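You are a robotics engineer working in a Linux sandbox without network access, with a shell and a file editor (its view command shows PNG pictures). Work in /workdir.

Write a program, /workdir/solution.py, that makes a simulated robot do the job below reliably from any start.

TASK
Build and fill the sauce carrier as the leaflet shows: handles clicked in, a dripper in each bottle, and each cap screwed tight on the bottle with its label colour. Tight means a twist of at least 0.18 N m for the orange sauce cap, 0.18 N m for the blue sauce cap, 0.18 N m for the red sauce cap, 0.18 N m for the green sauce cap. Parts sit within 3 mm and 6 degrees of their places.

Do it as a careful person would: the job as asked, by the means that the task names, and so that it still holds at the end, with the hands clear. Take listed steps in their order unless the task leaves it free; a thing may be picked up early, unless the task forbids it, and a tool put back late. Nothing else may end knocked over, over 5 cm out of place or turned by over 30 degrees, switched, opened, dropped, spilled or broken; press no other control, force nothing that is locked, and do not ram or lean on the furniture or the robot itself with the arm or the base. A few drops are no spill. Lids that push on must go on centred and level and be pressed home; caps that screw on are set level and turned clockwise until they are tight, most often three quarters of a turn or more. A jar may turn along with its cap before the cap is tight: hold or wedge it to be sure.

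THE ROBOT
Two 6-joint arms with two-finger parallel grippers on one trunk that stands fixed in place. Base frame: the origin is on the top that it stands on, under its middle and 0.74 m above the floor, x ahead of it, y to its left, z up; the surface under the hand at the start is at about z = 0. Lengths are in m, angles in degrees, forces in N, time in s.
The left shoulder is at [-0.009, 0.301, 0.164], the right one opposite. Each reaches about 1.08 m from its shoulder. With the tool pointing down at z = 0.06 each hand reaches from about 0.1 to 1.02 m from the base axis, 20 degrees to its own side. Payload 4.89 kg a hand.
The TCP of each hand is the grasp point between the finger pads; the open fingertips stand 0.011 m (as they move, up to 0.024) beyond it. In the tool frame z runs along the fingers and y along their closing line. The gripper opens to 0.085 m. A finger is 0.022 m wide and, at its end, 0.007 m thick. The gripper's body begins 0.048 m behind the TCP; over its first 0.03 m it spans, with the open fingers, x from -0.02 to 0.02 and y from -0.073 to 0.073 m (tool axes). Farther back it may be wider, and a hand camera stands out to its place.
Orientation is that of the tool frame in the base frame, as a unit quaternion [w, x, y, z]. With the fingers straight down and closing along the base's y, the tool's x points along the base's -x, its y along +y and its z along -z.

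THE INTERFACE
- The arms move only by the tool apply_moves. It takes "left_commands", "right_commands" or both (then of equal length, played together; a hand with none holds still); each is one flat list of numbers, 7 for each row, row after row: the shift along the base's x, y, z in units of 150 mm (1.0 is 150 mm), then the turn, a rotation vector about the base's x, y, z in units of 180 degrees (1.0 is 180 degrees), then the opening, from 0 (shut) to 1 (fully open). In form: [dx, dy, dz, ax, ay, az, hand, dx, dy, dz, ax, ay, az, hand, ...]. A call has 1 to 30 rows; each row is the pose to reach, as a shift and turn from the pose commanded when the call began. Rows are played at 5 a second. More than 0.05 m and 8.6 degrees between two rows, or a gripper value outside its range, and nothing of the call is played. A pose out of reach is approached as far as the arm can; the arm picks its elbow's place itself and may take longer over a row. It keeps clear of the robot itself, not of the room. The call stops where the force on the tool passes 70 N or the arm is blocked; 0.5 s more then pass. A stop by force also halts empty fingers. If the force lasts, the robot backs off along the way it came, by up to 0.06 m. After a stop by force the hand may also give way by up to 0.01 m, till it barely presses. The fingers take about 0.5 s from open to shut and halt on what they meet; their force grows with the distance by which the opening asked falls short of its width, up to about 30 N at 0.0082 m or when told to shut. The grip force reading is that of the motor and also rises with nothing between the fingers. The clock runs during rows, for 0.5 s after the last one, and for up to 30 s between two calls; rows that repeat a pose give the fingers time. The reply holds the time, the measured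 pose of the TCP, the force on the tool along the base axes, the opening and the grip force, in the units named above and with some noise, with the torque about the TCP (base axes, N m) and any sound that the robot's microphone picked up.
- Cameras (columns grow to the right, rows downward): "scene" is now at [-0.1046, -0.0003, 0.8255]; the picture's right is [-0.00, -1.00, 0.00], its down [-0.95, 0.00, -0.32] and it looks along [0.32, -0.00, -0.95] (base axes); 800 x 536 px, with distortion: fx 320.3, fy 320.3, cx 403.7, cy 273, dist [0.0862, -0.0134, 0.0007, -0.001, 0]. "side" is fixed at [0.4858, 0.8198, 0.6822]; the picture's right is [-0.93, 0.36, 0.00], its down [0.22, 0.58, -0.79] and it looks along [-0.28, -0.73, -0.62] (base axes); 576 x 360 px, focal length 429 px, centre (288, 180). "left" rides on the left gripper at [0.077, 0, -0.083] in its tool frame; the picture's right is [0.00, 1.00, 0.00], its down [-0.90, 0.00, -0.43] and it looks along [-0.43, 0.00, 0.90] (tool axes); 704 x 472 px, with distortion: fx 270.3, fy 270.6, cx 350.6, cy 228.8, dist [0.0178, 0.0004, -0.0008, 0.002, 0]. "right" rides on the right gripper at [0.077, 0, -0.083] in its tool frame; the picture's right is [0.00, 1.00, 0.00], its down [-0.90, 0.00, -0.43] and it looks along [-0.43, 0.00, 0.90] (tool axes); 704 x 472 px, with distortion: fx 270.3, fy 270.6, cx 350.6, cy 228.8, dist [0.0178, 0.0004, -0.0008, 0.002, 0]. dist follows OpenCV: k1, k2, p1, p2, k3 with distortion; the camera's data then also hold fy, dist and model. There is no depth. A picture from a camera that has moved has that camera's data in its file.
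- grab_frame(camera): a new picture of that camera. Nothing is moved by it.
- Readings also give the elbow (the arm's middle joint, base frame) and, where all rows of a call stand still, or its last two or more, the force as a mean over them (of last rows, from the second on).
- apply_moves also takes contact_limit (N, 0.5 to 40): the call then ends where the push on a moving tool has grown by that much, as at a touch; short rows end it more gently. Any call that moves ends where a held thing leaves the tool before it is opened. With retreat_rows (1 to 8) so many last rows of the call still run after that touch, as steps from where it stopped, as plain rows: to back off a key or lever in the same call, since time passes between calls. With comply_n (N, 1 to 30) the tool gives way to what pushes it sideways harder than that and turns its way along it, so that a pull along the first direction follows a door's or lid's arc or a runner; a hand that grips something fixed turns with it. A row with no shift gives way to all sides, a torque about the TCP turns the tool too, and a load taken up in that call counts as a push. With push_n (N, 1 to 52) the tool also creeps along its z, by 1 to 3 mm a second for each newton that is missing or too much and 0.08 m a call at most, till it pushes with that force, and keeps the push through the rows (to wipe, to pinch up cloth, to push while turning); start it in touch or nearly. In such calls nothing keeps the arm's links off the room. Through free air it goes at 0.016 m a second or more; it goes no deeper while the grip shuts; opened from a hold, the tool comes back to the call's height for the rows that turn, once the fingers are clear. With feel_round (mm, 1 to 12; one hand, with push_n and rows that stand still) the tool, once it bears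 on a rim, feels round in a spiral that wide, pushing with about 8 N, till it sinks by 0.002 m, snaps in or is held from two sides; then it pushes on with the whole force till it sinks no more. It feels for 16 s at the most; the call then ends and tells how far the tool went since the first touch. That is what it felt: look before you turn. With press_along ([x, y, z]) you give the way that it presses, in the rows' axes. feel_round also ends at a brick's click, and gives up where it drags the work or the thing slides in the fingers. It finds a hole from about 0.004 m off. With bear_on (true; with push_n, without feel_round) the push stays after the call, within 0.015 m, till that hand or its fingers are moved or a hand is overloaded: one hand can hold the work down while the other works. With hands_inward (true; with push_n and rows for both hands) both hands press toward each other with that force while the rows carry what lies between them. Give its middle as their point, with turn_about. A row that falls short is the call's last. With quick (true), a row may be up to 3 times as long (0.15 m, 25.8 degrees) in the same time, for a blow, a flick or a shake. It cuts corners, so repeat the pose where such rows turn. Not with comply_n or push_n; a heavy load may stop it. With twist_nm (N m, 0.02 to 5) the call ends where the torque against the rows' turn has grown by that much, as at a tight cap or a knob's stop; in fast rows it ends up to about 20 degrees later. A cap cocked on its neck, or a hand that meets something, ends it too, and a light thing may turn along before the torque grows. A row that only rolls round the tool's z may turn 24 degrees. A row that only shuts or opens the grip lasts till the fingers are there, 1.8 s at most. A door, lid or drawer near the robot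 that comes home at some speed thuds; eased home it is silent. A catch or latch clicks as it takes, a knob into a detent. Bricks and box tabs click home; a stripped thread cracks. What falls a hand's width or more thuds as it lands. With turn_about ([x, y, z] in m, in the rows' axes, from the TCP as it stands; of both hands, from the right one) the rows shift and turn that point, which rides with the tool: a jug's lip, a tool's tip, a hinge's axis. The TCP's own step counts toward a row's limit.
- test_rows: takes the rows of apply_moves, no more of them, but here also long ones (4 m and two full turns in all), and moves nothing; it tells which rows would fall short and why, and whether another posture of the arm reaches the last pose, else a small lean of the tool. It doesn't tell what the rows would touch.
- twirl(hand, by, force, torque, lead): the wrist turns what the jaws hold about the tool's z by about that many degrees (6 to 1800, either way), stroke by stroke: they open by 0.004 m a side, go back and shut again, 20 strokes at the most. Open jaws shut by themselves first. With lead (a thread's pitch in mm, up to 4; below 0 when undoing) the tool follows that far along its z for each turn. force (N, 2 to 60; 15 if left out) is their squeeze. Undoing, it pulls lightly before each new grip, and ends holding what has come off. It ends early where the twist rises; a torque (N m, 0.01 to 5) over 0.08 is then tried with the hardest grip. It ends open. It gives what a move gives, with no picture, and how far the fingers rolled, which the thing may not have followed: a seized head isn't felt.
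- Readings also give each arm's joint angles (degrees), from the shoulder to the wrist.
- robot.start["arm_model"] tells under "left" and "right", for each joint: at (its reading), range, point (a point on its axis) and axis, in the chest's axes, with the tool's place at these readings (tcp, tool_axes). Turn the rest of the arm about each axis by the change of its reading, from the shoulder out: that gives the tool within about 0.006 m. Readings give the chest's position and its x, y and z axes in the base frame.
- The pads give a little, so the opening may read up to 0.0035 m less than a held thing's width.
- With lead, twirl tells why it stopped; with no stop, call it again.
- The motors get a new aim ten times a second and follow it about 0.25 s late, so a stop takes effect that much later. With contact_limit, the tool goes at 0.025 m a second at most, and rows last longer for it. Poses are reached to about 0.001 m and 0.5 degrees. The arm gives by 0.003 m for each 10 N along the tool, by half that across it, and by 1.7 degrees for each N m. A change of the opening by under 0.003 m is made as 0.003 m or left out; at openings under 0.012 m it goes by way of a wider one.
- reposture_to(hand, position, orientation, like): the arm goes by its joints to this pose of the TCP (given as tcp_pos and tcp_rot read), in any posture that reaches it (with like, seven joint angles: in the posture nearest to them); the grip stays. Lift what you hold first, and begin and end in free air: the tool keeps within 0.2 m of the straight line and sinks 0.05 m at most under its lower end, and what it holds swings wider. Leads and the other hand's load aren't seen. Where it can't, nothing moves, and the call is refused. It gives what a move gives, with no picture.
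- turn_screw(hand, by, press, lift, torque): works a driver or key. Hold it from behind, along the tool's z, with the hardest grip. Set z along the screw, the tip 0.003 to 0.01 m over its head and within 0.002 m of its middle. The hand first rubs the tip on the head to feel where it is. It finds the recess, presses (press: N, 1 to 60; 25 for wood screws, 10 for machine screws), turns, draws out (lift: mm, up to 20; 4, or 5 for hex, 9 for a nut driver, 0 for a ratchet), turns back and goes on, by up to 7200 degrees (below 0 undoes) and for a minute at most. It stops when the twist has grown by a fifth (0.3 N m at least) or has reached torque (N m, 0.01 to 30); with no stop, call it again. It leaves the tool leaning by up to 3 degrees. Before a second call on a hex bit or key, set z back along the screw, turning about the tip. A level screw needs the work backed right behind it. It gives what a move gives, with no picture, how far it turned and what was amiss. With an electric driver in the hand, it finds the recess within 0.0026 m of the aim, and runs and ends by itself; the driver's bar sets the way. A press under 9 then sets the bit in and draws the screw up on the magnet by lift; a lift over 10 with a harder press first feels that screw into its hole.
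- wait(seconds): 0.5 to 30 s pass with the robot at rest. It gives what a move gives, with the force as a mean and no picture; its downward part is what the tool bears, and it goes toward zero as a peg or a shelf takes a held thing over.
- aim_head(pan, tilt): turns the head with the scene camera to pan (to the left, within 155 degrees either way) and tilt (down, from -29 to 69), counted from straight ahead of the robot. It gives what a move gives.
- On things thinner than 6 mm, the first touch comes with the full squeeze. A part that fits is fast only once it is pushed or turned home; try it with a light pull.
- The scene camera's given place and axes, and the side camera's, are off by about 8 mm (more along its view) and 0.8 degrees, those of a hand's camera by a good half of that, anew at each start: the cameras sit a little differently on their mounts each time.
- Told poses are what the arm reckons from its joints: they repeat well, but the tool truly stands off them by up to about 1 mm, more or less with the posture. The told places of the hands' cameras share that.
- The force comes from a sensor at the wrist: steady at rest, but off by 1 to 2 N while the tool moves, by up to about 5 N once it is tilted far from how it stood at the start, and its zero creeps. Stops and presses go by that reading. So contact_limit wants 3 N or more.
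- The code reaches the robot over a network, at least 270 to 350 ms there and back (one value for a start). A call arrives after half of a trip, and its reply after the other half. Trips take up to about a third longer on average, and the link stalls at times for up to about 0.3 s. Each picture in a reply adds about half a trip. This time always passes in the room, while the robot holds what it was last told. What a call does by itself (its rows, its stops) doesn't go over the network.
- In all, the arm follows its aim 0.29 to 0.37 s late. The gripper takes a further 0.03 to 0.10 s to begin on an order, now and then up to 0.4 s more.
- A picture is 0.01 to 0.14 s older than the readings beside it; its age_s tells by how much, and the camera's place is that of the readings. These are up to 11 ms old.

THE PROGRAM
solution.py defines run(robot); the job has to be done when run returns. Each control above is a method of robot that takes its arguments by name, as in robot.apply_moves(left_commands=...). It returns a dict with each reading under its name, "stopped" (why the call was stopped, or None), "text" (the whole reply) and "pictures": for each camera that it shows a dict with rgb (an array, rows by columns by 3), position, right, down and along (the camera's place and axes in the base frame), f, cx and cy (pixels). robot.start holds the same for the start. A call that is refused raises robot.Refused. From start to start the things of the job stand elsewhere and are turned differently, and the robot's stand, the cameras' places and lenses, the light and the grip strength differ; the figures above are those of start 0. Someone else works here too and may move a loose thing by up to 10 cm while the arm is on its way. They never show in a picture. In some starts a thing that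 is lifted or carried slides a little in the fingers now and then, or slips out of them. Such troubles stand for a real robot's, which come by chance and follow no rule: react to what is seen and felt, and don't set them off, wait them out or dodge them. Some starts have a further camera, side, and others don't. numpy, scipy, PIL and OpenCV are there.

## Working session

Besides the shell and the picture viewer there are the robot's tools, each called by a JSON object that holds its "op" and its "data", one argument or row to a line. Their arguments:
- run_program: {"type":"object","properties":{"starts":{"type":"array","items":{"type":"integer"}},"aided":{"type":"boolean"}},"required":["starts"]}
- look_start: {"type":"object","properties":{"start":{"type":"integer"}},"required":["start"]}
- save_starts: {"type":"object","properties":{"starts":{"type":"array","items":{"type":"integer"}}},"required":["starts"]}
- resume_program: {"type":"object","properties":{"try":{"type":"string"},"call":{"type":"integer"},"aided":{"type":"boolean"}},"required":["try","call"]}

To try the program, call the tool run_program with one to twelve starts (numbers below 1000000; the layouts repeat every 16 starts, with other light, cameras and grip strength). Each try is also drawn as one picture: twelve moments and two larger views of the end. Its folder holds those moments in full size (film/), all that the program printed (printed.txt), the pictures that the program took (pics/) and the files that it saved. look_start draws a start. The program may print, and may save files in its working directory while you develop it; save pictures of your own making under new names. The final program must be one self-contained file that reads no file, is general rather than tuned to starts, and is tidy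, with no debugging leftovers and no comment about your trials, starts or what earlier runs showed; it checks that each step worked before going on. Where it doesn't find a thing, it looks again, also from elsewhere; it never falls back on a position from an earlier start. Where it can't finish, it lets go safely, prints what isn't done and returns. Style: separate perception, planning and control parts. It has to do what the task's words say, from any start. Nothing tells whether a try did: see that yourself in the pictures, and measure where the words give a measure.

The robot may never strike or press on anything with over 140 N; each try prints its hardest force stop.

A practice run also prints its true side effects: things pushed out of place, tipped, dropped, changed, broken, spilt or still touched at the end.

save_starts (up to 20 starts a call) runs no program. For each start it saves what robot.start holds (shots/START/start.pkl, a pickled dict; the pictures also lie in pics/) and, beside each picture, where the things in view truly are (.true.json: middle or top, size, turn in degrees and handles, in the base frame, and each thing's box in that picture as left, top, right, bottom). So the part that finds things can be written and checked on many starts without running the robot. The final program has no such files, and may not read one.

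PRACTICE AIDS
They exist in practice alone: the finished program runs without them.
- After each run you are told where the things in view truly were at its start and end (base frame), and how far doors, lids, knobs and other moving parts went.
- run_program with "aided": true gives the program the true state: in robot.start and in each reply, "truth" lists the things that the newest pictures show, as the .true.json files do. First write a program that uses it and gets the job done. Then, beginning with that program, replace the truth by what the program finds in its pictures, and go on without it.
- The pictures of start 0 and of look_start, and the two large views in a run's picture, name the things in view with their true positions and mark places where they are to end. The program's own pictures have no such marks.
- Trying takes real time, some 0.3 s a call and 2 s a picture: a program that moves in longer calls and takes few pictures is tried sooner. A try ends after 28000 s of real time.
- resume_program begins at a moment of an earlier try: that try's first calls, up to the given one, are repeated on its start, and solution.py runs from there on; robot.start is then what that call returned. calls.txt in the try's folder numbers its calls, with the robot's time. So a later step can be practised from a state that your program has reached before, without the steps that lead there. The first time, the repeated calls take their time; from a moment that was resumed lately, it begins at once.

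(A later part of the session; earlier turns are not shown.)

```bash
cd /workdir && ls && wc -l src/*.py && cat dev/build.sh && ls runs 2>/dev/null | tail -5
```

```text
dev
pics
runs
shots
solution.py
src
start0
truth16.txt
    22 src/a_head.py
   271 src/b_geometry.py
   288 src/c_kit.py
   267 src/d_vision.py
   414 src/e_finding.py
   241 src/f_arm.py
   437 src/g_plans.py
   231 src/h_hand.py
   516 src/i_job.py
  2687 total
#!/bin/bash
# build.sh        -> dev/lib.py only;  build.sh debug [extra.py] -> solution.py with logging;  build.sh final -> clean solution.py
cd /workdir; cat src/[a-z]_*.py > dev/lib.py
if [ "$1" = debug ]; then cat dev/lib.py dev/debug.py $2 > solution.py; fi
if [ "$1" = final ]; then cp dev/lib.py solution.py; fi
python -c "import ast;ast.parse(open('/workdir/dev/lib.py').read())"
044_start134
044_start249
044_start250
044_start252
044_start258
```

```bash
cd /workdir && cat src/a_head.py src/h_hand.py src/i_job.py
```

```text
"""Build and fill the sauce carrier with two arms.

The file has five parts: geometry, the kit's shapes, perception, planning and control.
Lengths are in metres and angles in radians unless a name says otherwise. A pose is a
4 x 4 matrix. Each part's own frame has its origin in the middle of its foot, z up.
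"""
import contextlib
import copy
import itertools
from dataclasses import dataclass, replace
from functools import cached_property, lru_cache

import cv2
import numpy as np
from scipy.optimize import linear_sum_assignment, linprog
from scipy.sparse.csgraph import dijkstra
from scipy.spatial.distance import cdist
from scipy.spatial.transform import Rotation

MM = 0.001
DEG = np.pi / 180
X, Y, Z = np.eye(3)


# ======================================================================================
# Control: one arm
# ======================================================================================

ROW_UNITS = np.array([0.15] * 3 + [np.pi] * 3)
BRISK, STEADY, CAREFUL, CREEP = 0.042, 0.016, 0.005, 0.002  # metres per row
TURN_PER_ROW = 7.5 * DEG
TIPPING_FORCE, TIPPING_TORQUE = 2.5, 0.2


class Setback(Exception):
    """Something did not go as planned; the step can be tried again."""


class Hindrance(Setback):
    """An arm did not get to a posture, or could not work there."""

    def __init__(self, side, posture, reason):
        super().__init__(f"the {side} arm {reason}")
        self.side, self.posture = side, posture


class Hand:
    """Moves one arm and reads its sensors. `readings` is shared by both hands."""

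    def __init__(self, robot, readings, side):
        self.robot, self.readings, self.side = robot, readings, side
        shoulder = np.add(robot.start["arm_model"][side]["point"][0], robot.start["chest position"])
        self.linkage = Linkage(shoulder)
        self.mount, self.gains = NOMINAL_MOUNT, np.ones(3)
        self.opening, self.gripping = FULLY_OPEN, False
        self.load, self.load_width = None, 0.0
        self.load_pose = self.load_as_grasped = None
        self.among_things = False
        self.heard_click = False

    def read(self, name):
        return np.array(self.readings[f"{self.side}_{name}"], float)

    @property
    def pose(self):
        rotation = Rotation.from_quat(np.roll(self.read("tcp_rot"), -1))
        return shift(self.read("tcp_pos")) @ turn(rotation.as_rotvec())

    @property
    def height(self):
        return self.read("tcp_pos")[2]

    @property
    def twist(self):
        return self.read("ft_torque")[2]

    @property
    def posture(self):
        return self.posture_for(self.pose)

    def posture_for(self, pose):
        return self.linkage.postures(pose[None])[0]

    @property
    def width(self):
        return float(np.clip(self.read("width"), 0, FULLY_OPEN))

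    @property
    def load_points(self):
        return apply(self.load_pose, self.load.kind.shape.extremes) if self.load else np.zeros((0, 3))

    def picture(self):
        return Picture(self.robot.grab_frame(camera=self.side)["pictures"][self.side], self.gains)

    def send(self, steps, **options):
        """Plays one row for each step from the present pose. True if a touch ended it early."""
        rows = np.c_[np.array(steps) / ROW_UNITS, np.full(len(steps), self.opening / FULLY_OPEN)]
        try:
            reply = self.robot.apply_moves(**{f"{self.side}_commands": rows.ravel().tolist()}, **options)
        except self.robot.Refused as refusal:
            raise Setback(f"a move was refused: {refusal}") from refusal
        self._take_readings(reply)
        self.among_things |= "contact_limit" in options
        self.heard_click |= any(sound in str(reply.get("heard")) for sound in ("snap", "click"))
        self._check_load()
        stopped = bool(reply["stopped"]) and (bool(self.load) or "left the tool" not in reply["stopped"])
        if stopped and "contact_limit" not in options:
            raise Hindrance(self.side, self.posture, reply["stopped"])
        return stopped

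    def _take_readings(self, reply):
        self.readings.clear()
        self.readings.update(reply)

    def _check_load(self):
        part = self.load
        if part:
            part.pose = self.pose @ self.load_pose
            if self.width < 0.5 * self.load_width:
                self.load, self.gripping = None, False
                part.pose, part.state, part.doubted = raised(part.pose, -part.corners[:, 2].min()), LOOSE, True
                raise Setback(f"the {part.kind.name} slipped out of the fingers")

    def _travel(self, poses_at, stride, **options):
        """Goes along poses_at(0..1), setting off and arriving gently."""
        way = poses_at(np.linspace(0, 1, 21))
        steps = 20 * np.array([difference(after, before) for before, after in zip(way, way[1:])])
        rows = max(length(steps[:, :3]).max() / stride, length(steps[:, 3:]).max() / TURN_PER_ROW, 1)
        calls = int(max(rows // 29, length(steps[:, 3:]).max() // (165 * DEG))) + 1
        paces = np.r_[0.5, np.ones(int(np.ceil(rows / calls)) - 1), 0.5]
        for call in range(calls):
            poses = poses_at((call + np.cumsum(paces) / paces.sum()) / calls)
            if self.send([difference(pose, self.pose) for pose in poses], **options):
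                return True
            if length(difference(poses[-1], self.pose) * [1, 1, 1, 0.1, 0.1, 0.1]) > 6 * MM:
                raise Hindrance(self.side, self.posture, "fell short of its aim")
        return False

    def unfold(self):
        """Brings an arm that is bent another way than its linkage, as back over its shoulder, into that way."""
        joints = self.read("joint angles")
        if np.abs(joints - self.linkage.joint_angles(self.posture)).max() < 25:
            return
        for share, reach in grid((0.6, 0.8, 1), (0.36, 0.25)):
            posture = np.array([-self.linkage.outward * share * joints[0] * DEG, reach, CRUISE, 0, 0, 0])
            pose = self.linkage.poses(posture[None])[0]
            with contextlib.suppress(self.robot.Refused):
                self._take_readings(self.robot.reposture_to(
                    hand=self.side, position=pose[:3, 3].tolist(), like=self.linkage.joint_angles(posture).tolist(),
                    orientation=np.roll(Rotation.from_matrix(pose[:3, :3]).as_quat(), 1).tolist()))
                return
        raise Setback(f"the {self.side} arm can't be unfolded")

    def follow(self, route):
        self.among_things = False
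        for posture in route:
            start = self.posture
            self._travel(lambda shares: self.linkage.poses(start + np.outer(shares, posture - start)), BRISK)

    def glide(self, pose, stride=STEADY, **options):
        """Goes straight to a pose. With contact_limit, True if it touched something on the way."""
        start = self.pose
        step = difference(pose, start)
        return self._travel(lambda shares: [nudged(start, share * step) for share in shares], stride, **options)

    def close_in(self, pose):
        """Goes to a pose along the tool's z, feeling for anything in the way."""
        self.glide(backed_off(pose, 0.04))
        if self.glide(pose, CAREFUL, contact_limit=6):
            raise Hindrance(self.side, self.posture, "met something")
        self.settle_at(pose)

    def settle_at(self, pose, beyond=0.0):
        """Makes small corrections till the TCP, or a point beyond it, is as near to its aim as the arm allows."""
        for tolerance in np.array([0.3, 0.35, 0.4, 0.5, 0.65]) * MM:
            error = difference(pose, self.pose)
            if beyond:
                error = np.r_[apply(pose - self.pose, beyond * Z), 0, 0, 0]
            if length(error * [1, 1, 0.2, 0, 0, 0.06]) < tolerance:
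                return
            self.send([error])

    def set_opening(self, opening, gripping=False):
        self.opening, self.gripping = min(opening, FULLY_OPEN), gripping
        self.send(np.zeros((2, 6)))

    def pinch(self, width):
        """Shuts the fingers on something of this width. If there is none, they open again."""
        self.set_opening(0, gripping=True)
        closed_on_it = max(width - 4.5 * MM, 0.4 * width) < self.width < width + 3 * MM
        if not closed_on_it:
            self.set_opening(max(width, self.width) + FINGER_PLAY)
        return closed_on_it

    def hold(self, part, pose_in_tool):
        self.load, self.load_width = part, self.width
        self.load_pose = self.load_as_grasped = pose_in_tool
        part.state, part.carrier = HELD, None

    def let_go(self):
        if self.load:
            self.load.state, self.load = LOOSE, None
        self.set_opening(self.width + FINGER_PLAY)

    def back_off(self):
        self.send(np.linspace(0, difference(backed_off(self.pose, STAND_OFF), self.pose), 6)[1:])
        self.among_things = False

    def withdraw(self):
        """Lets go of whatever the fingers hold, and backs out from among the things."""
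        if self.gripping and self.width > 2 * MM:
            self.let_go()
        if self.among_things:
            self.back_off()

    def touch_down(self, reach):
        """Goes down, by this much at most, till the tool or its load bears on something."""
        return self.glide(raised(self.pose, -reach), CREEP, contact_limit=5)

    def wiggle_in(self):
        """Lowers a long load by 0.008 m in small circles, in which each of its ends finds its groove.

        True if it still bears on something. An end that bears alone tips the load between the
        pads under a small force, but its torque shows.
        """
        start, force, torque = self.pose, self.read("force"), self.read("ft_torque")
        shares = np.linspace(0, 1, 31)[1:, None]
        circles = 1.7 * MM * np.sin(np.pi * shares) ** 0.4 * np.resize(circle(8), (30, 3))
        touched = self.send(np.c_[circles - 8 * MM * shares * Z, np.zeros((30, 3))], contact_limit=10)
        bearing = (self.read("force") - force)[2] / TIPPING_FORCE
        tipping = abs((self.read("ft_torque") - torque) @ start[:3, 1]) / TIPPING_TORQUE
        return touched or (bearing > 0.5 and tipping > 0.5 and bearing + tipping > 1.3)

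    def press(self, force):
        """Presses down on what the tool touches, and keeps pressing."""
        self.send(np.zeros((8, 6)), push_n=force, press_along=[0, 0, -1], bear_on=True)

    def wipe(self, stroke):
        """Goes along a level stroke, bearing lightly on what the tool touches."""
        self.send(np.linspace(0, np.r_[stroke, 0, 0, 0], 17)[1:], push_n=8, press_along=[0, 0, -1])

    def ease_off(self, sideways=(0, 0)):
        """Ends a hard press, in which the arm has sprung back by about 0.02 m and given way sideways."""
        self.send(np.linspace(0, np.r_[sideways, 0.022, 0, 0, 0], 6)[1:])

    def spin_to(self, spin, point, per_row=TURN_PER_ROW, **options):
        """Turns the upright tool to this spin, keeping it at the point, or over it while it pushes."""
        for remaining_calls in range(int(abs(spin - self.posture[5]) // (170 * DEG)) + 1, 0, -1):
            angle = (spin - self.posture[5]) / remaining_calls
            height = self.height if "push_n" in options else point[2]
            upright = standing(np.r_[point[:2], height], yaw_of(self.pose @ TOOL_DOWN)) @ TOOL_DOWN
            angles = np.linspace(0, angle, int(abs(angle) / per_row) + 2)
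            self.send([difference(pose, self.pose) for pose in upright @ turn(np.outer(angles, -Z))], **options)


# ======================================================================================
# Control: looking at things and handling them
# ======================================================================================

SOCKET_DEPTH = 0.018
INSECURE_SLIDE = 0.01


class Bench:
    """Both hands at work: they get about, look, pick things up and set them down."""

    def __init__(self, robot):
        readings = dict(robot.start)
        self.hands = {side: Hand(robot, readings, side) for side in SIDES}
        self.scene = Scene()
        self.planner = Planner(self.scene, {side: hand.linkage for side, hand in self.hands.items()},
                               lambda side: self.hands[side].posture)
        self.origin = None

    def move(self, hand, posture):
        """Brings an arm to a posture by a free way past the other arm."""
        route = self.planner.route(hand.side, posture, max(hand.width, hand.opening), hand.load_points,
                                   self.hands[OTHER[hand.side]].load)
        if route is None:
            raise Hindrance(hand.side, posture, "has no free way")
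        hand.follow(route)

    def go(self, hand, posture):
        """Parks the other arm, and brings this one to a posture."""
        other = self.hands[OTHER[hand.side]]
        for arm, goal in (other, self.planner.parking(other.side)), (hand, posture):
            if length((goal - arm.posture) * TRAVEL_WEIGHTS) > (0.03 if arm is other else 0.002):
                self.move(arm, goal)

    def view_from(self, hand):
        """A new picture by a hand's camera."""
        screens = [(shape_of(CAMERA_POLE), np.eye(4))]
        for arm in self.hands.values():
            capsules = arm.linkage.capsules(arm.posture[None])[0]
            screens += [(shape_of(capsules[:Linkage.ELBOW] if arm is hand else capsules), np.eye(4)),
                        (hand_shape(arm.width), arm.pose)]
        return View(hand.picture(), hand.pose @ hand.mount, tuple(screens))

    def look_at(self, hand, *things):
        """Measures the things and the hand's load from where the hand is."""
        view, places = self.view_from(hand), [thing.corners for thing in things]
        if hand.load:
            hand.load_pose = pose_in_hand(view, hand.load.kind, hand.pose, hand.load_as_grasped)
            hand.load.pose = hand.pose @ hand.load_pose
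        self.scene.update(view)
        for thing, place in zip(things, places):
            if not self.scene.measure(view, thing) or length(thing.corners - place).max() > 0.018:
                raise Hindrance(hand.side, hand.posture, f"does not see the {thing.kind.name} where it was")
        return view

    def get_ready(self):
        """Draws the arms up and in, finds where their cameras sit and looks round their shoulders."""
        for hand in self.hands.values():
            hand.unfold()
            heading, reach = hand.posture[:2]
            pictures = [hand.picture()]
            for posture in ((heading, reach, CRUISE, 0, 0, 0),
                            (heading, 0.36, CRUISE, 0, 0, 0),
                            (heading, 0.36, CRUISE, 0, 0, hand.linkage.outward * 100 * DEG)):
                hand.follow([np.array(posture)])
                pictures.append(hand.picture())
            hand.mount = measure_mount(pictures)
            hand.gains = measure_gains(pictures, hand.mount)
            self.look_at(hand)

    def find(self, *kinds):
        """Looks from one place after another till no thing of these kinds is lacking."""
        looks = []
< truncated lines 329-429 >
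...14), CAREFUL)
        for trial in trial_poses(hand.load.kind, goal, hand.pose, offsets):
            height = self.lower_load(hand, trial, height + 3 * MM)
            if height is None:
                break
            if height < slack:
                return True
            hand.glide(raised(hand.pose, 3 * MM))
        hand.glide(raised(hand.pose, goal[2, 3] + depth + HOVER - hand.load.pose[2, 3]))
        return False

    @staticmethod
    def release(hand, pose, carrier, state=LOOSE):
        part = hand.load
        hand.let_go()
        part.pose, part.state, part.carrier = pose, state, carrier
        hand.back_off()

    def set_down(self, hand, spot, carrier=None):
        """Stands the load on a free spot, or in a socket of the carrier."""
        self.hover_over(hand, spot, LIFT)
        self.look_at(hand)
        if not self.slide_in(hand, spot, SOCKET_DEPTH, 0.012, SEARCH_ROUNDS[1]):
            raise Setback(f"the {hand.load.kind.name} can't be set down")
        self.release(hand, spot, carrier)

    def draw_out(self, part):
        """Moves a lying part some way out of a tight place with shut fingers. True if they met it."""
        plan = None if is_upright(part.pose) else self.planner.drawing_out(part)
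        if plan is None:
            return False
        side, pose, stroke = plan
        hand, grip = self.hands[side], inverse(part.pose) @ pose
        self.stand_before(hand, part, grip, 0)
        self.look_at(hand, part)
        if part.kind in PLATES:
            hand.close_in(part.pose @ grip)
            hand.glide(shift(stroke) @ hand.pose, CAREFUL, contact_limit=6)
            stroke = hand.pose[:3, 3] - (part.pose @ grip)[:3, 3] - 0.007 * unit(stroke)
        else:
            hand.close_in(raised(part.pose @ grip, 0.012))
            if not hand.touch_down(0.017):
                return False
            hand.wipe(stroke)
            stroke = stroke / 2
        part.pose, part.doubted = shift(stroke) @ part.pose, True
        return True

    def recover(self):
        """Leaves both hands empty and clear of the things. A load goes back where it came from."""
        for hand in self.hands.values():
            if hand.load:
                if hand.among_things:
                    hand.among_things = False
                    hand.glide(raised(hand.pose, LIFT))
                self.set_down(hand, *self.origin)
            if hand.among_things:
                hand.withdraw()
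                self.look_at(hand)

    def stand_clear(self):
        """Lowers any load till it bears and lets go, and parks both arms."""
        for hand in sorted(self.hands.values(), key=lambda hand: not (hand.load or hand.among_things)):
            try:
                if hand.load:
                    hand.touch_down(hand.height)
                hand.withdraw()
                self.go(hand, self.planner.parking(hand.side))
            except Setback as setback:
                print(f"The {hand.side} hand stays where it is: {setback}.")


# ======================================================================================
# Control: the job
# ======================================================================================

TIGHT_TWIST = 0.18
TIGHT_CAP_HEIGHT = 0.14
THREAD_ANGLE = 660 * DEG
HARD_PRESS = 51
SEATED = 2.5 * MM
ATTEMPTS = 8


class Job:
    """Builds the carrier step by step, as the leaflet shows."""

    def __init__(self, robot):
        self.bench = Bench(robot)
        self.hands, self.scene, self.planner = self.bench.hands, self.bench.scene, self.bench.planner
        self.fastenings = {CAP: (self.screw_on, self.centre), HANDLE: (self.click_in,)}
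        self.parts_in = {}
        self.finished = set()
        self.approved_base = None

    @property
    def base(self):
        return self.scene.all_of(BASE)[0]

    def support_of(self, seat):
        """The thing that takes the seat's part."""
        if seat.kind in (DRIPPER, CAP):
            return next(part for other, part in self.parts_in.items()
                        if other.kind is BOTTLE and other.sauce == seat.sauce)
        return self.base

    def goal_of(self, seat):
        goal, support = seat.pose_on(self.base.pose), self.support_of(seat)
        if support.kind is BOTTLE:
            goal[:2, 3] = support.pose[:2, 3]
        return goal

    # ---- bringing things ----

    def bring_base_within_reach(self):
        """Slides the base a little if the arms can't do all their work on it where it stands."""
        if self.approved_base and length(self.base.corners - self.approved_base.corners).max() < 0.015:
            return
        slide = None if self.planner.can_finish_on(self.base.pose) else self.planner.base_shift(self.base)
        if slide:
            hand = self.hands[slide.side]
            self.bench.grasp(self.base, slide)
            hand.glide(slide.goal @ slide.grip, CAREFUL, contact_limit=15)
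            self.scene.move(self.base, slide.goal)
            hand.withdraw()
            self.bench.look_at(hand, self.base)
        self.approved_base = copy.copy(self.base)

    def insert(self, hand, seat, spin):
        part, support, depth = hand.load, self.support_of(seat), seat.depth * MM
        self.bench.hover_over(hand, self.goal_of(seat) @ spin, depth + HOVER)
        for either in self.hands.values():
            either.heard_click = False
        for offsets in SEARCH_ROUNDS:
            self.bench.look_at(hand, support)
            goal = self.goal_of(seat) @ spin
            if self.bench.slide_in(hand, goal, depth, seat.slack * MM, offsets):
                felt_home = part.pose[2, 3] < goal[2, 3] + SEATED
                self.bench.release(hand, goal, support, FITTED)
                self.parts_in[seat] = part
                if (seat.kind not in self.fastenings and felt_home
                        and self.scene.measure(self.bench.view_from(hand), part)):
                    self.finished.add(seat)
                return
        raise Setback(f"the {seat} does not go down into its place")

    def choose_transfer(self, seats):
        """Gives one of these seats, its part's pose there, a part for it and the transfer that brings it nearer."""
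        for self.planner.housing_berth in USUAL_BERTH, TIGHT_BERTH:
            for seat, part in itertools.product(self.planner.in_order(seats, self.base), self.scene.besides()):
                goal = self.goal_of(seat)
                transfer = seat.takes(part) and self.planner.transfer(part, goal, seat.depth * MM + HOVER)
                if transfer:
                    return seat, goal, part, transfer
        part = next(filter(seats[0].takes, self.scene.besides()), None)
        if part and not self.bench.draw_out(part):
            self.scene.disbelieve(part)
        raise Setback(f"no hand can bring the {seats[0]}")

    def bring(self, seats):
        """Takes a part one move nearer to one of these seats."""
        self.bench.find(BASE, seats[0].kind)
        self.bring_base_within_reach()
        seat, goal, part, transfer = self.choose_transfer(seats)
        hand = self.bench.pick_up(part, transfer)
        if transfer.onward:
            hand, transfer = self.bench.hand_over(hand, transfer), transfer.onward
        if transfer.goal is goal:
            self.insert(hand, seat, transfer.spin)
        else:
            self.bench.set_down(hand, transfer.goal @ transfer.spin)

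    # ---- fastening ----

    def stand_over(self, cap, turned=0):
        """Brings a hand over a cap, turned by about this angle from where its stroke begins.

        Gives the hand, its grip on the cap and the spins open to it.
        """
        plan = self.planner.turning(cap.top)
        if plan is None:
            raise Setback("no hand can turn the cap")
        hand, spins = self.hands[plan[0]], plan[1][:, 5]
        grip = inverse(cap.pose) @ hand.linkage.poses(plan[1])[np.argmin(np.abs(spins[0] - turned - spins))]
        self.bench.stand_before(hand, cap, grip, CAP_WIDTH + FINGER_PLAY)
        self.scene.refer_to(self.bench.look_at(hand, cap), self.base)
        return hand, cap.pose @ grip, spins

    @staticmethod
    def pinch_cap(hand):
        if not hand.pinch(CAP_WIDTH):
            raise Setback("the fingers did not close on the cap")

    def screw_on(self, seat):
        """Runs a cap down its thread between the fingers, and tightens it."""
        cap = self.parts_in[seat]
        hand, grip, spins = self.stand_over(cap)
        if cap.pose[2, 3] > TIGHT_CAP_HEIGHT + MM:
            hand.close_in(grip)
            strokes = int(np.ceil(THREAD_ANGLE / np.ptp(spins) - 0.01))
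            for _ in range(strokes):
                self.pinch_cap(hand)
                hand.spin_to(spins[0] - THREAD_ANGLE / strokes, cap.top, push_n=8)
                point = np.r_[cap.top[:2], hand.height]
                hand.let_go()
                hand.spin_to(spins[0], point, 20 * DEG, quick=True)
        self.tighten(hand, cap, spins)

    @staticmethod
    def tighten(hand, cap, spins):
        """Turns a cap under pressing fingertips till they slip on it.

        The pressure wedges the bottle against the base, so that it can't turn along.
        """
        touch_height = TIGHT_CAP_HEIGHT + CAP.shape.bounds.high[2] + fingertip(0)
        hand.glide(shift(np.r_[cap.top[:2], touch_height + 0.012] - hand.pose[:3, 3]) @ hand.pose)
        hand.set_opening(0)
        idle = hand.twist
        if not hand.touch_down(0.017) or abs(hand.height - touch_height) > 2.5 * MM:
            raise Setback("the cap did not run down its thread")
        cap.pose[2, 3] = TIGHT_CAP_HEIGHT
        hand.press(HARD_PRESS)
        twists, given_way = [0], np.zeros(2)
        for spin in spins[3:27:3]:
            given_way += hand.pose[:2, 3] - cap.top[:2]
            hand.spin_to(spin, cap.top, 4 * DEG, push_n=HARD_PRESS, bear_on=True)
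            twists.append(hand.twist - idle)
            if sorted(twists)[-2] > 1.35 * TIGHT_TWIST:
                break
        hand.ease_off(given_way)
        hand.back_off()
        if sorted(twists)[-2] < 1.2 * TIGHT_TWIST:
            raise Setback(f"the cap took a twist of only {sorted(twists)[-2]:.2f} N m")

    def centre(self, seat):
        """Lifts a bottle by its cap back to the middle of its cell, if tightening has moved it.

        It is measured from two sides, so that the camera's errors cancel.
        """
        cap, bottle = self.parts_in[seat], self.support_of(seat)
        for tolerance in np.array([1.4, 1.5, 1.7, 1.9]) * MM:
            error = np.zeros(3)
            for turned in np.pi, 0:
                hand, grip, _ = self.stand_over(cap, turned)
                error[:2] += (seat.pose_on(self.base.pose)[:2, 3] - cap.top[:2]) / 2
            bottle.pose[:2, 3] = cap.top[:2]
            if length(error) < tolerance:
                return
            hand.close_in(grip)
            self.pinch_cap(hand)
            lifted = raised(hand.pose, 5 * MM)
            hand.glide(lifted)
            hand.settle_at(shift(error) @ lifted, beyond=grip[2, 3] - bottle.pose[2, 3])
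            hand.touch_down(0.011)
            hand.withdraw()
        raise Setback("the bottle does not stay in the middle of its cell")

    def stand_to_press(self, part):
        """Brings shut fingers over a part. Gives the hand, and its pose on the part's top in the part's frame."""
        plan = self.planner.pressing(part, standing(part.top, yaw_of(part.pose)))
        if plan is None:
            raise Setback(f"no hand can press the {part.kind.name}")
        hand, grip = self.hands[plan[0]], inverse(part.pose) @ plan[1]
        self.bench.stand_before(hand, part, grip, 0)
        return hand, grip

    def feel_height(self, seat):
        """Makes sure, by a touch on its top, of a part that was not both felt and seen to go home."""
        part = self.parts_in[seat]
        hand, grip = self.stand_to_press(part)
        touched = hand.glide(raised(part.pose @ grip, 0.02), CAREFUL, contact_limit=5) or hand.touch_down(0.026)
        excess = hand.height - (part.pose @ grip)[2, 3]
        hand.back_off()
        if not touched or excess > SEATED:
            part.pose, part.doubted = raised(part.pose, max(excess, 0)), not touched
            self.start_over(seat)

    def click_in(self, seat):
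        handle = self.parts_in[seat]
        hand, grip = self.stand_to_press(handle)
        self.bench.look_at(hand, handle)
        hand.close_in(raised(handle.pose @ grip, 0.01))
        if not hand.touch_down(0.016):
            raise Setback("the fingers met no handle")
        hand.press(HARD_PRESS)
        hand.ease_off()
        hand.back_off()
        if not any(hand.heard_click for hand in self.hands.values()):
            raise Setback("the handle did not click")

    def start_over(self, seat):
        """Counts a seat as empty again, so that its part is taken up and fitted anew."""
        print(f"The {seat} does not sit in its place.")
        part = self.parts_in.pop(seat)
        part.state, part.carrier = LOOSE, None if part.doubted else part.carrier

    # ---- the whole ----

    def persist(self, action, *arguments):
        """Does something, starting over after setbacks. True if it worked in the end."""
        for postures in self.planner.hindered.values():
            postures.clear()
        for attempt in range(ATTEMPTS + 1):
            try:
                if attempt:
                    self.bench.recover()
                if attempt < ATTEMPTS:
                    action(*arguments)
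                    return True
            except Setback as setback:
                print(f"Setback: {setback}.")
                if isinstance(setback, Hindrance):
                    self.planner.hindered[setback.side].append(setback.posture)
        return False

    def do_step(self, seats):
        """Fills the seats of one of the leaflet's steps. True if the next step can follow."""
        for _ in range(4 * len(seats)):
            empty = [seat for seat in seats if seat not in self.parts_in]
            if not empty:
                return True
            if not self.persist(self.bring, empty):
                break
            for seat in (self.parts_in.keys() & empty) - self.finished:
                results = [self.persist(fasten, seat) for fasten in self.fastenings.get(seat.kind, [self.feel_height])]
                if all(results) and seat in self.parts_in:
                    self.finished.add(seat)
        return False

    def run(self):
        if self.persist(self.bench.get_ready) and self.persist(self.bench.find, *FIXTURES, BOTTLE, CAP, HANDLE):
            for step in LEAFLET_STEPS:
                if not self.do_step(step):
                    break
        self.bench.stand_clear()
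        undone = [str(seat) for seat in SEATS if seat not in self.finished]
        print(f"Not done: {', '.join(undone)}." if undone else "The carrier is built and filled.")


def run(robot):
    Job(robot).run()
```

```bash
cd /workdir && python dev/lint.py; cat dev/debug.py; dev/build.sh debug
```

```text
2687 lines


# ---- development only: logging wrapper ----
import pickle as _pk, time as _tm, traceback as _tb, builtins as _bi, copy as _cp
np.set_printoptions(precision=2, suppress=True, linewidth=220)
_U = np.r_[[MM] * 3, [DEG] * 3]
class _Spy:
    def __init__(s, robot):
        s.r, s.start, s.Refused, s.n, s.t, s.frame = robot, robot.start, robot.Refused, 0, 0, None
        s.truth = robot.start.get('truth'); s.npic = 0
    def apply_moves(s, **k):
        rep = s.r.apply_moves(**k); s.n += 1; s.t = rep['time_s']
        a = 'left' if 'left_commands' in k else 'right'
        extra = {q: (v[:110].replace('the force on the tool changed by as much as was asked; the commanded pose now', 'touch') if isinstance(v, str) else v) for q, v in rep.items() if v and not q.startswith(('left_', 'right_', 'chest', 'head', 'text', 'time', 'pict', 'truth')) and 'joints allow' not in q}
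        _log(f"  mv {a[0]} n{len(k[a + '_commands']) // 7} { {q: v for q, v in k.items() if 'commands' not in q} or ''} p{(np.array(rep[a + '_tcp_pos']) * 1000).round(1)} w{rep[a + '_width'] * 1000:.1f} F{np.array(rep[a + '_force'])} T{np.array(rep[a + '_ft_torque'])} {extra or ''}")
        return rep
    def wait(s, **k):
        rep = s.r.wait(**k); s.n += 1; s.t = rep['time_s']; return rep
    def reposture_to(s, **k):
        s.n += 1
        try: rep = s.r.reposture_to(**k)
        except s.Refused as e: _log(f'reposture refused {k} {e}'); raise
        s.t = rep['time_s']; _log(f"reposture {k} {rep['text'][:900]}"); return rep
    def test_rows(s, **k):
        s.n += 1; return s.r.test_rows(**k)
    def grab_frame(s, **k):
        rep = s.r.grab_frame(**k); s.n += 1; s.frame = rep['pictures'][k['camera']]; s.truth = rep.get('truth'); return rep
def _log(text):
    _LOG.write(f"{_SPY.n} {_SPY.t:.0f} {text}\n"); _LOG.flush()
def print(*a):
    _log('PRINT ' + ' '.join(map(str, a))); _bi.print(f'{_SPY.n}', *[str(x)[:110] for x in a])
def _true_gap(t):
    word = {'base': 'base', 'slat': 'slat', 'cap': ' cap'}.get(t.kind.name, t.kind.name)
    c = [x for x in _SPY.truth or [] if word in x['name']]
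    if not c: return ''
    x = min(c, key=lambda x: length(np.array(x['centre']) - t.middle))
    return f" true-est{((np.array(x['centre']) - t.middle) * 1000).round(1)} yaw{x['yaw']} tilt{x.get('tilt', 0)}"
def _show(x):
    if isinstance(x, Thing): return f"<{x.sauce} {x.kind.name} {(x.pose[:3, 3] * 1000).round(1)} y{yaw_of(x.pose) / DEG:.1f} up{x.pose[2, 2]:.2f} {x.state}{'?' * int(x.doubted)}>"
    if isinstance(x, Hand): return x.side
    if isinstance(x, Seat): return f'{x}{x.place}'
    if isinstance(x, Kind): return x.name
    if isinstance(x, Transfer): return f"T({x.side} w{x.pinch.width} lean{np.arccos(np.clip(-x.grip[2, 2], -1, 1)) / DEG:.0f} c{x.cost:.2f})"
    if isinstance(x, np.ndarray) and x.shape == (4, 4): return str((x[:3, 3] * 1000).round(1))
    if isinstance(x, (list, tuple)): return '[' + ','.join(_show(y) for y in x[:4]) + ']'
    if isinstance(x, float): return f'{x:.4f}'
    return str(x).replace('\n', '')[:60]
def _trace(cls, *names):
    for name in names:
        def make(f, name):
            def g(self, *a, **k):
                _log(f"{name} {' '.join(map(_show, a))}"); t0 = _tm.process_time(); r = f(self, *a, **k)
                if cls not in (Job, Bench) or name == 'lower_load': _log(f"  {name} -> {_show(r)} cpu{_tm.process_time() - t0:.1f}")
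                return r
            return g
        f = cls.__dict__[name]
        setattr(cls, name, make((lambda f: lambda self, *a, **k: f.__func__(*a, **k))(f) if isinstance(f, staticmethod) else f, name))
def _state(job):
    job = _JOB[0]
    T = job.scene.things
    return dict(things=[{**t.__dict__, 'kind': t.kind.name, 'carrier': T.index(t.carrier) if t.carrier in T else None} for t in T],
                parts_in={SEATS.index(s): T.index(p) for s, p in job.parts_in.items() if p in T}, finished=[SEATS.index(s) for s in job.finished],
                hands={a: dict(pose=h.pose, width=h.width, mount=h.mount, gains=h.gains, opening=h.opening, load=T.index(h.load) if h.load else None, load_pose=h.load_pose, load_width=h.load_width, shoulder=h.linkage.shoulder) for a, h in job.hands.items()})
_JOB = []
_init = Job.__init__
def _ini(self, robot): _JOB.append(self); _init(self, robot)
Job.__init__ = _ini
_view_from = Bench.view_from
def _view(self, hand):
    v = _view_from(self, hand)
    with open('looks.pkl', 'ab') as f: _pk.dump(dict(n=_SPY.n, side=hand.side, frame={k: x for k, x in _SPY.frame.items() if k != 'rgb'}, truth=_SPY.truth, **_state(self)), f)
    return v
Bench.view_from = _view
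_update = Scene.update
def _upd(self, view, *a, **k):
    old = {t: (t.doubted, t.pose) for t in self.things}; t0 = _tm.process_time(); _update(self, view, *a, **k)
    _log(f"  update cpu{_tm.process_time() - t0:.1f} " + ' '.join(['+' + _show(t) + f's{t.support:.2f}' + _true_gap(t) for t in self.things if t not in old] + ['-' + _show(t) for t in old if t not in self.things] + ['~' + _show(t) + _true_gap(t) for t in self.things if t in old and old[t][0] != t.doubted]))
Scene.update = _upd
_check = Scene.measure
def _chk(self, view, thing):
    p = thing.pose; t0 = _tm.process_time(); r = _check(self, view, thing)
    _log(f"  closeup {r} {_show(thing)} moved{(difference(thing.pose, p) / _U)[[0, 1, 5]]} sup{EdgeMatch(view.past(self.besides(thing)), thing.kind.shape, thing.pose, 1.2).support:.2f}{_true_gap(thing)} cpu{_tm.process_time() - t0:.1f}")
    return r
Scene.measure = _chk
_pih = pose_in_hand
def pose_in_hand(view, kind, tool, expected):
    r = _pih(view, kind, tool, expected)
    _log(f"  inhand {kind.name} {difference(r, expected) / _U} sup{EdgeMatch(view, kind.shape, tool @ r, 1.2).mean_support:.2f}{_true_gap(Thing(kind, tool @ r))}")
    return r
_trace(Bench, 'find', 'go_to_see', 'stand_before', 'pick_up', 'lower_load', 'set_down', 'recover', 'stand_clear')
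_trace(Job, 'insert', 'screw_on', 'click_in', 'feel_height', 'centre')
_trace(Planner, 'base_shift'); _trace(Hand, 'wiggle_in')
_trace(Room, 'route')
_RESUME = None
def _restore(spy):
    st = _RESUME; spy.n = st['n']
    spy.start = {**spy.wait(seconds=0.5), 'arm_model': {a: {'point': [h['shoulder']]} for a, h in st['hands'].items()}, 'chest position': [0, 0, 0]}
    job = Job(spy); KN = {k.name: k for k in KINDS + (LEAFLET,)}
    T = job.scene.things = [Thing(**{**{('tints' if k == 'tint' else k): ((v,) if k == 'tint' else v) for k, v in t.items()}, 'kind': KN[t['kind']]}) for t in st['things']]
    for t in T: t.carrier = None if t.carrier is None else T[t.carrier]
    job.parts_in = {SEATS[s]: T[p] for s, p in st['parts_in'].items()}; job.finished = {SEATS[s] for s in st['finished']}
    for a, h in st['hands'].items():
        H = job.hands[a]; H.mount, H.opening, H.load_pose, H.load_width = h['mount'], h['opening'], h['load_pose'], h['load_width']
        H.load_as_grasped = H.load_pose; H.gains = h.get('gains', np.ones(3)); H.load = None if h['load'] is None else T[h['load']]
    job.bench.get_ready = lambda: None
    if job.parts_in: job.approved_base = copy.copy(job.base)
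    return job
def _resume(spy): _restore(spy).run()
def run(robot):
    global _LOG, _SPY
    _LOG = open('log.txt', 'w'); _SPY = _Spy(robot); t0 = _tm.time()
    try:
        if _RESUME: _resume(_SPY)
        else: Job(_SPY).run()
    except Exception:
        _log(_tb.format_exc()); _bi.print(_tb.format_exc()[-500:])
    _bi.print(f'calls {_SPY.n} sim {_SPY.t:.0f} cpu {_tm.process_time():.0f}')
```

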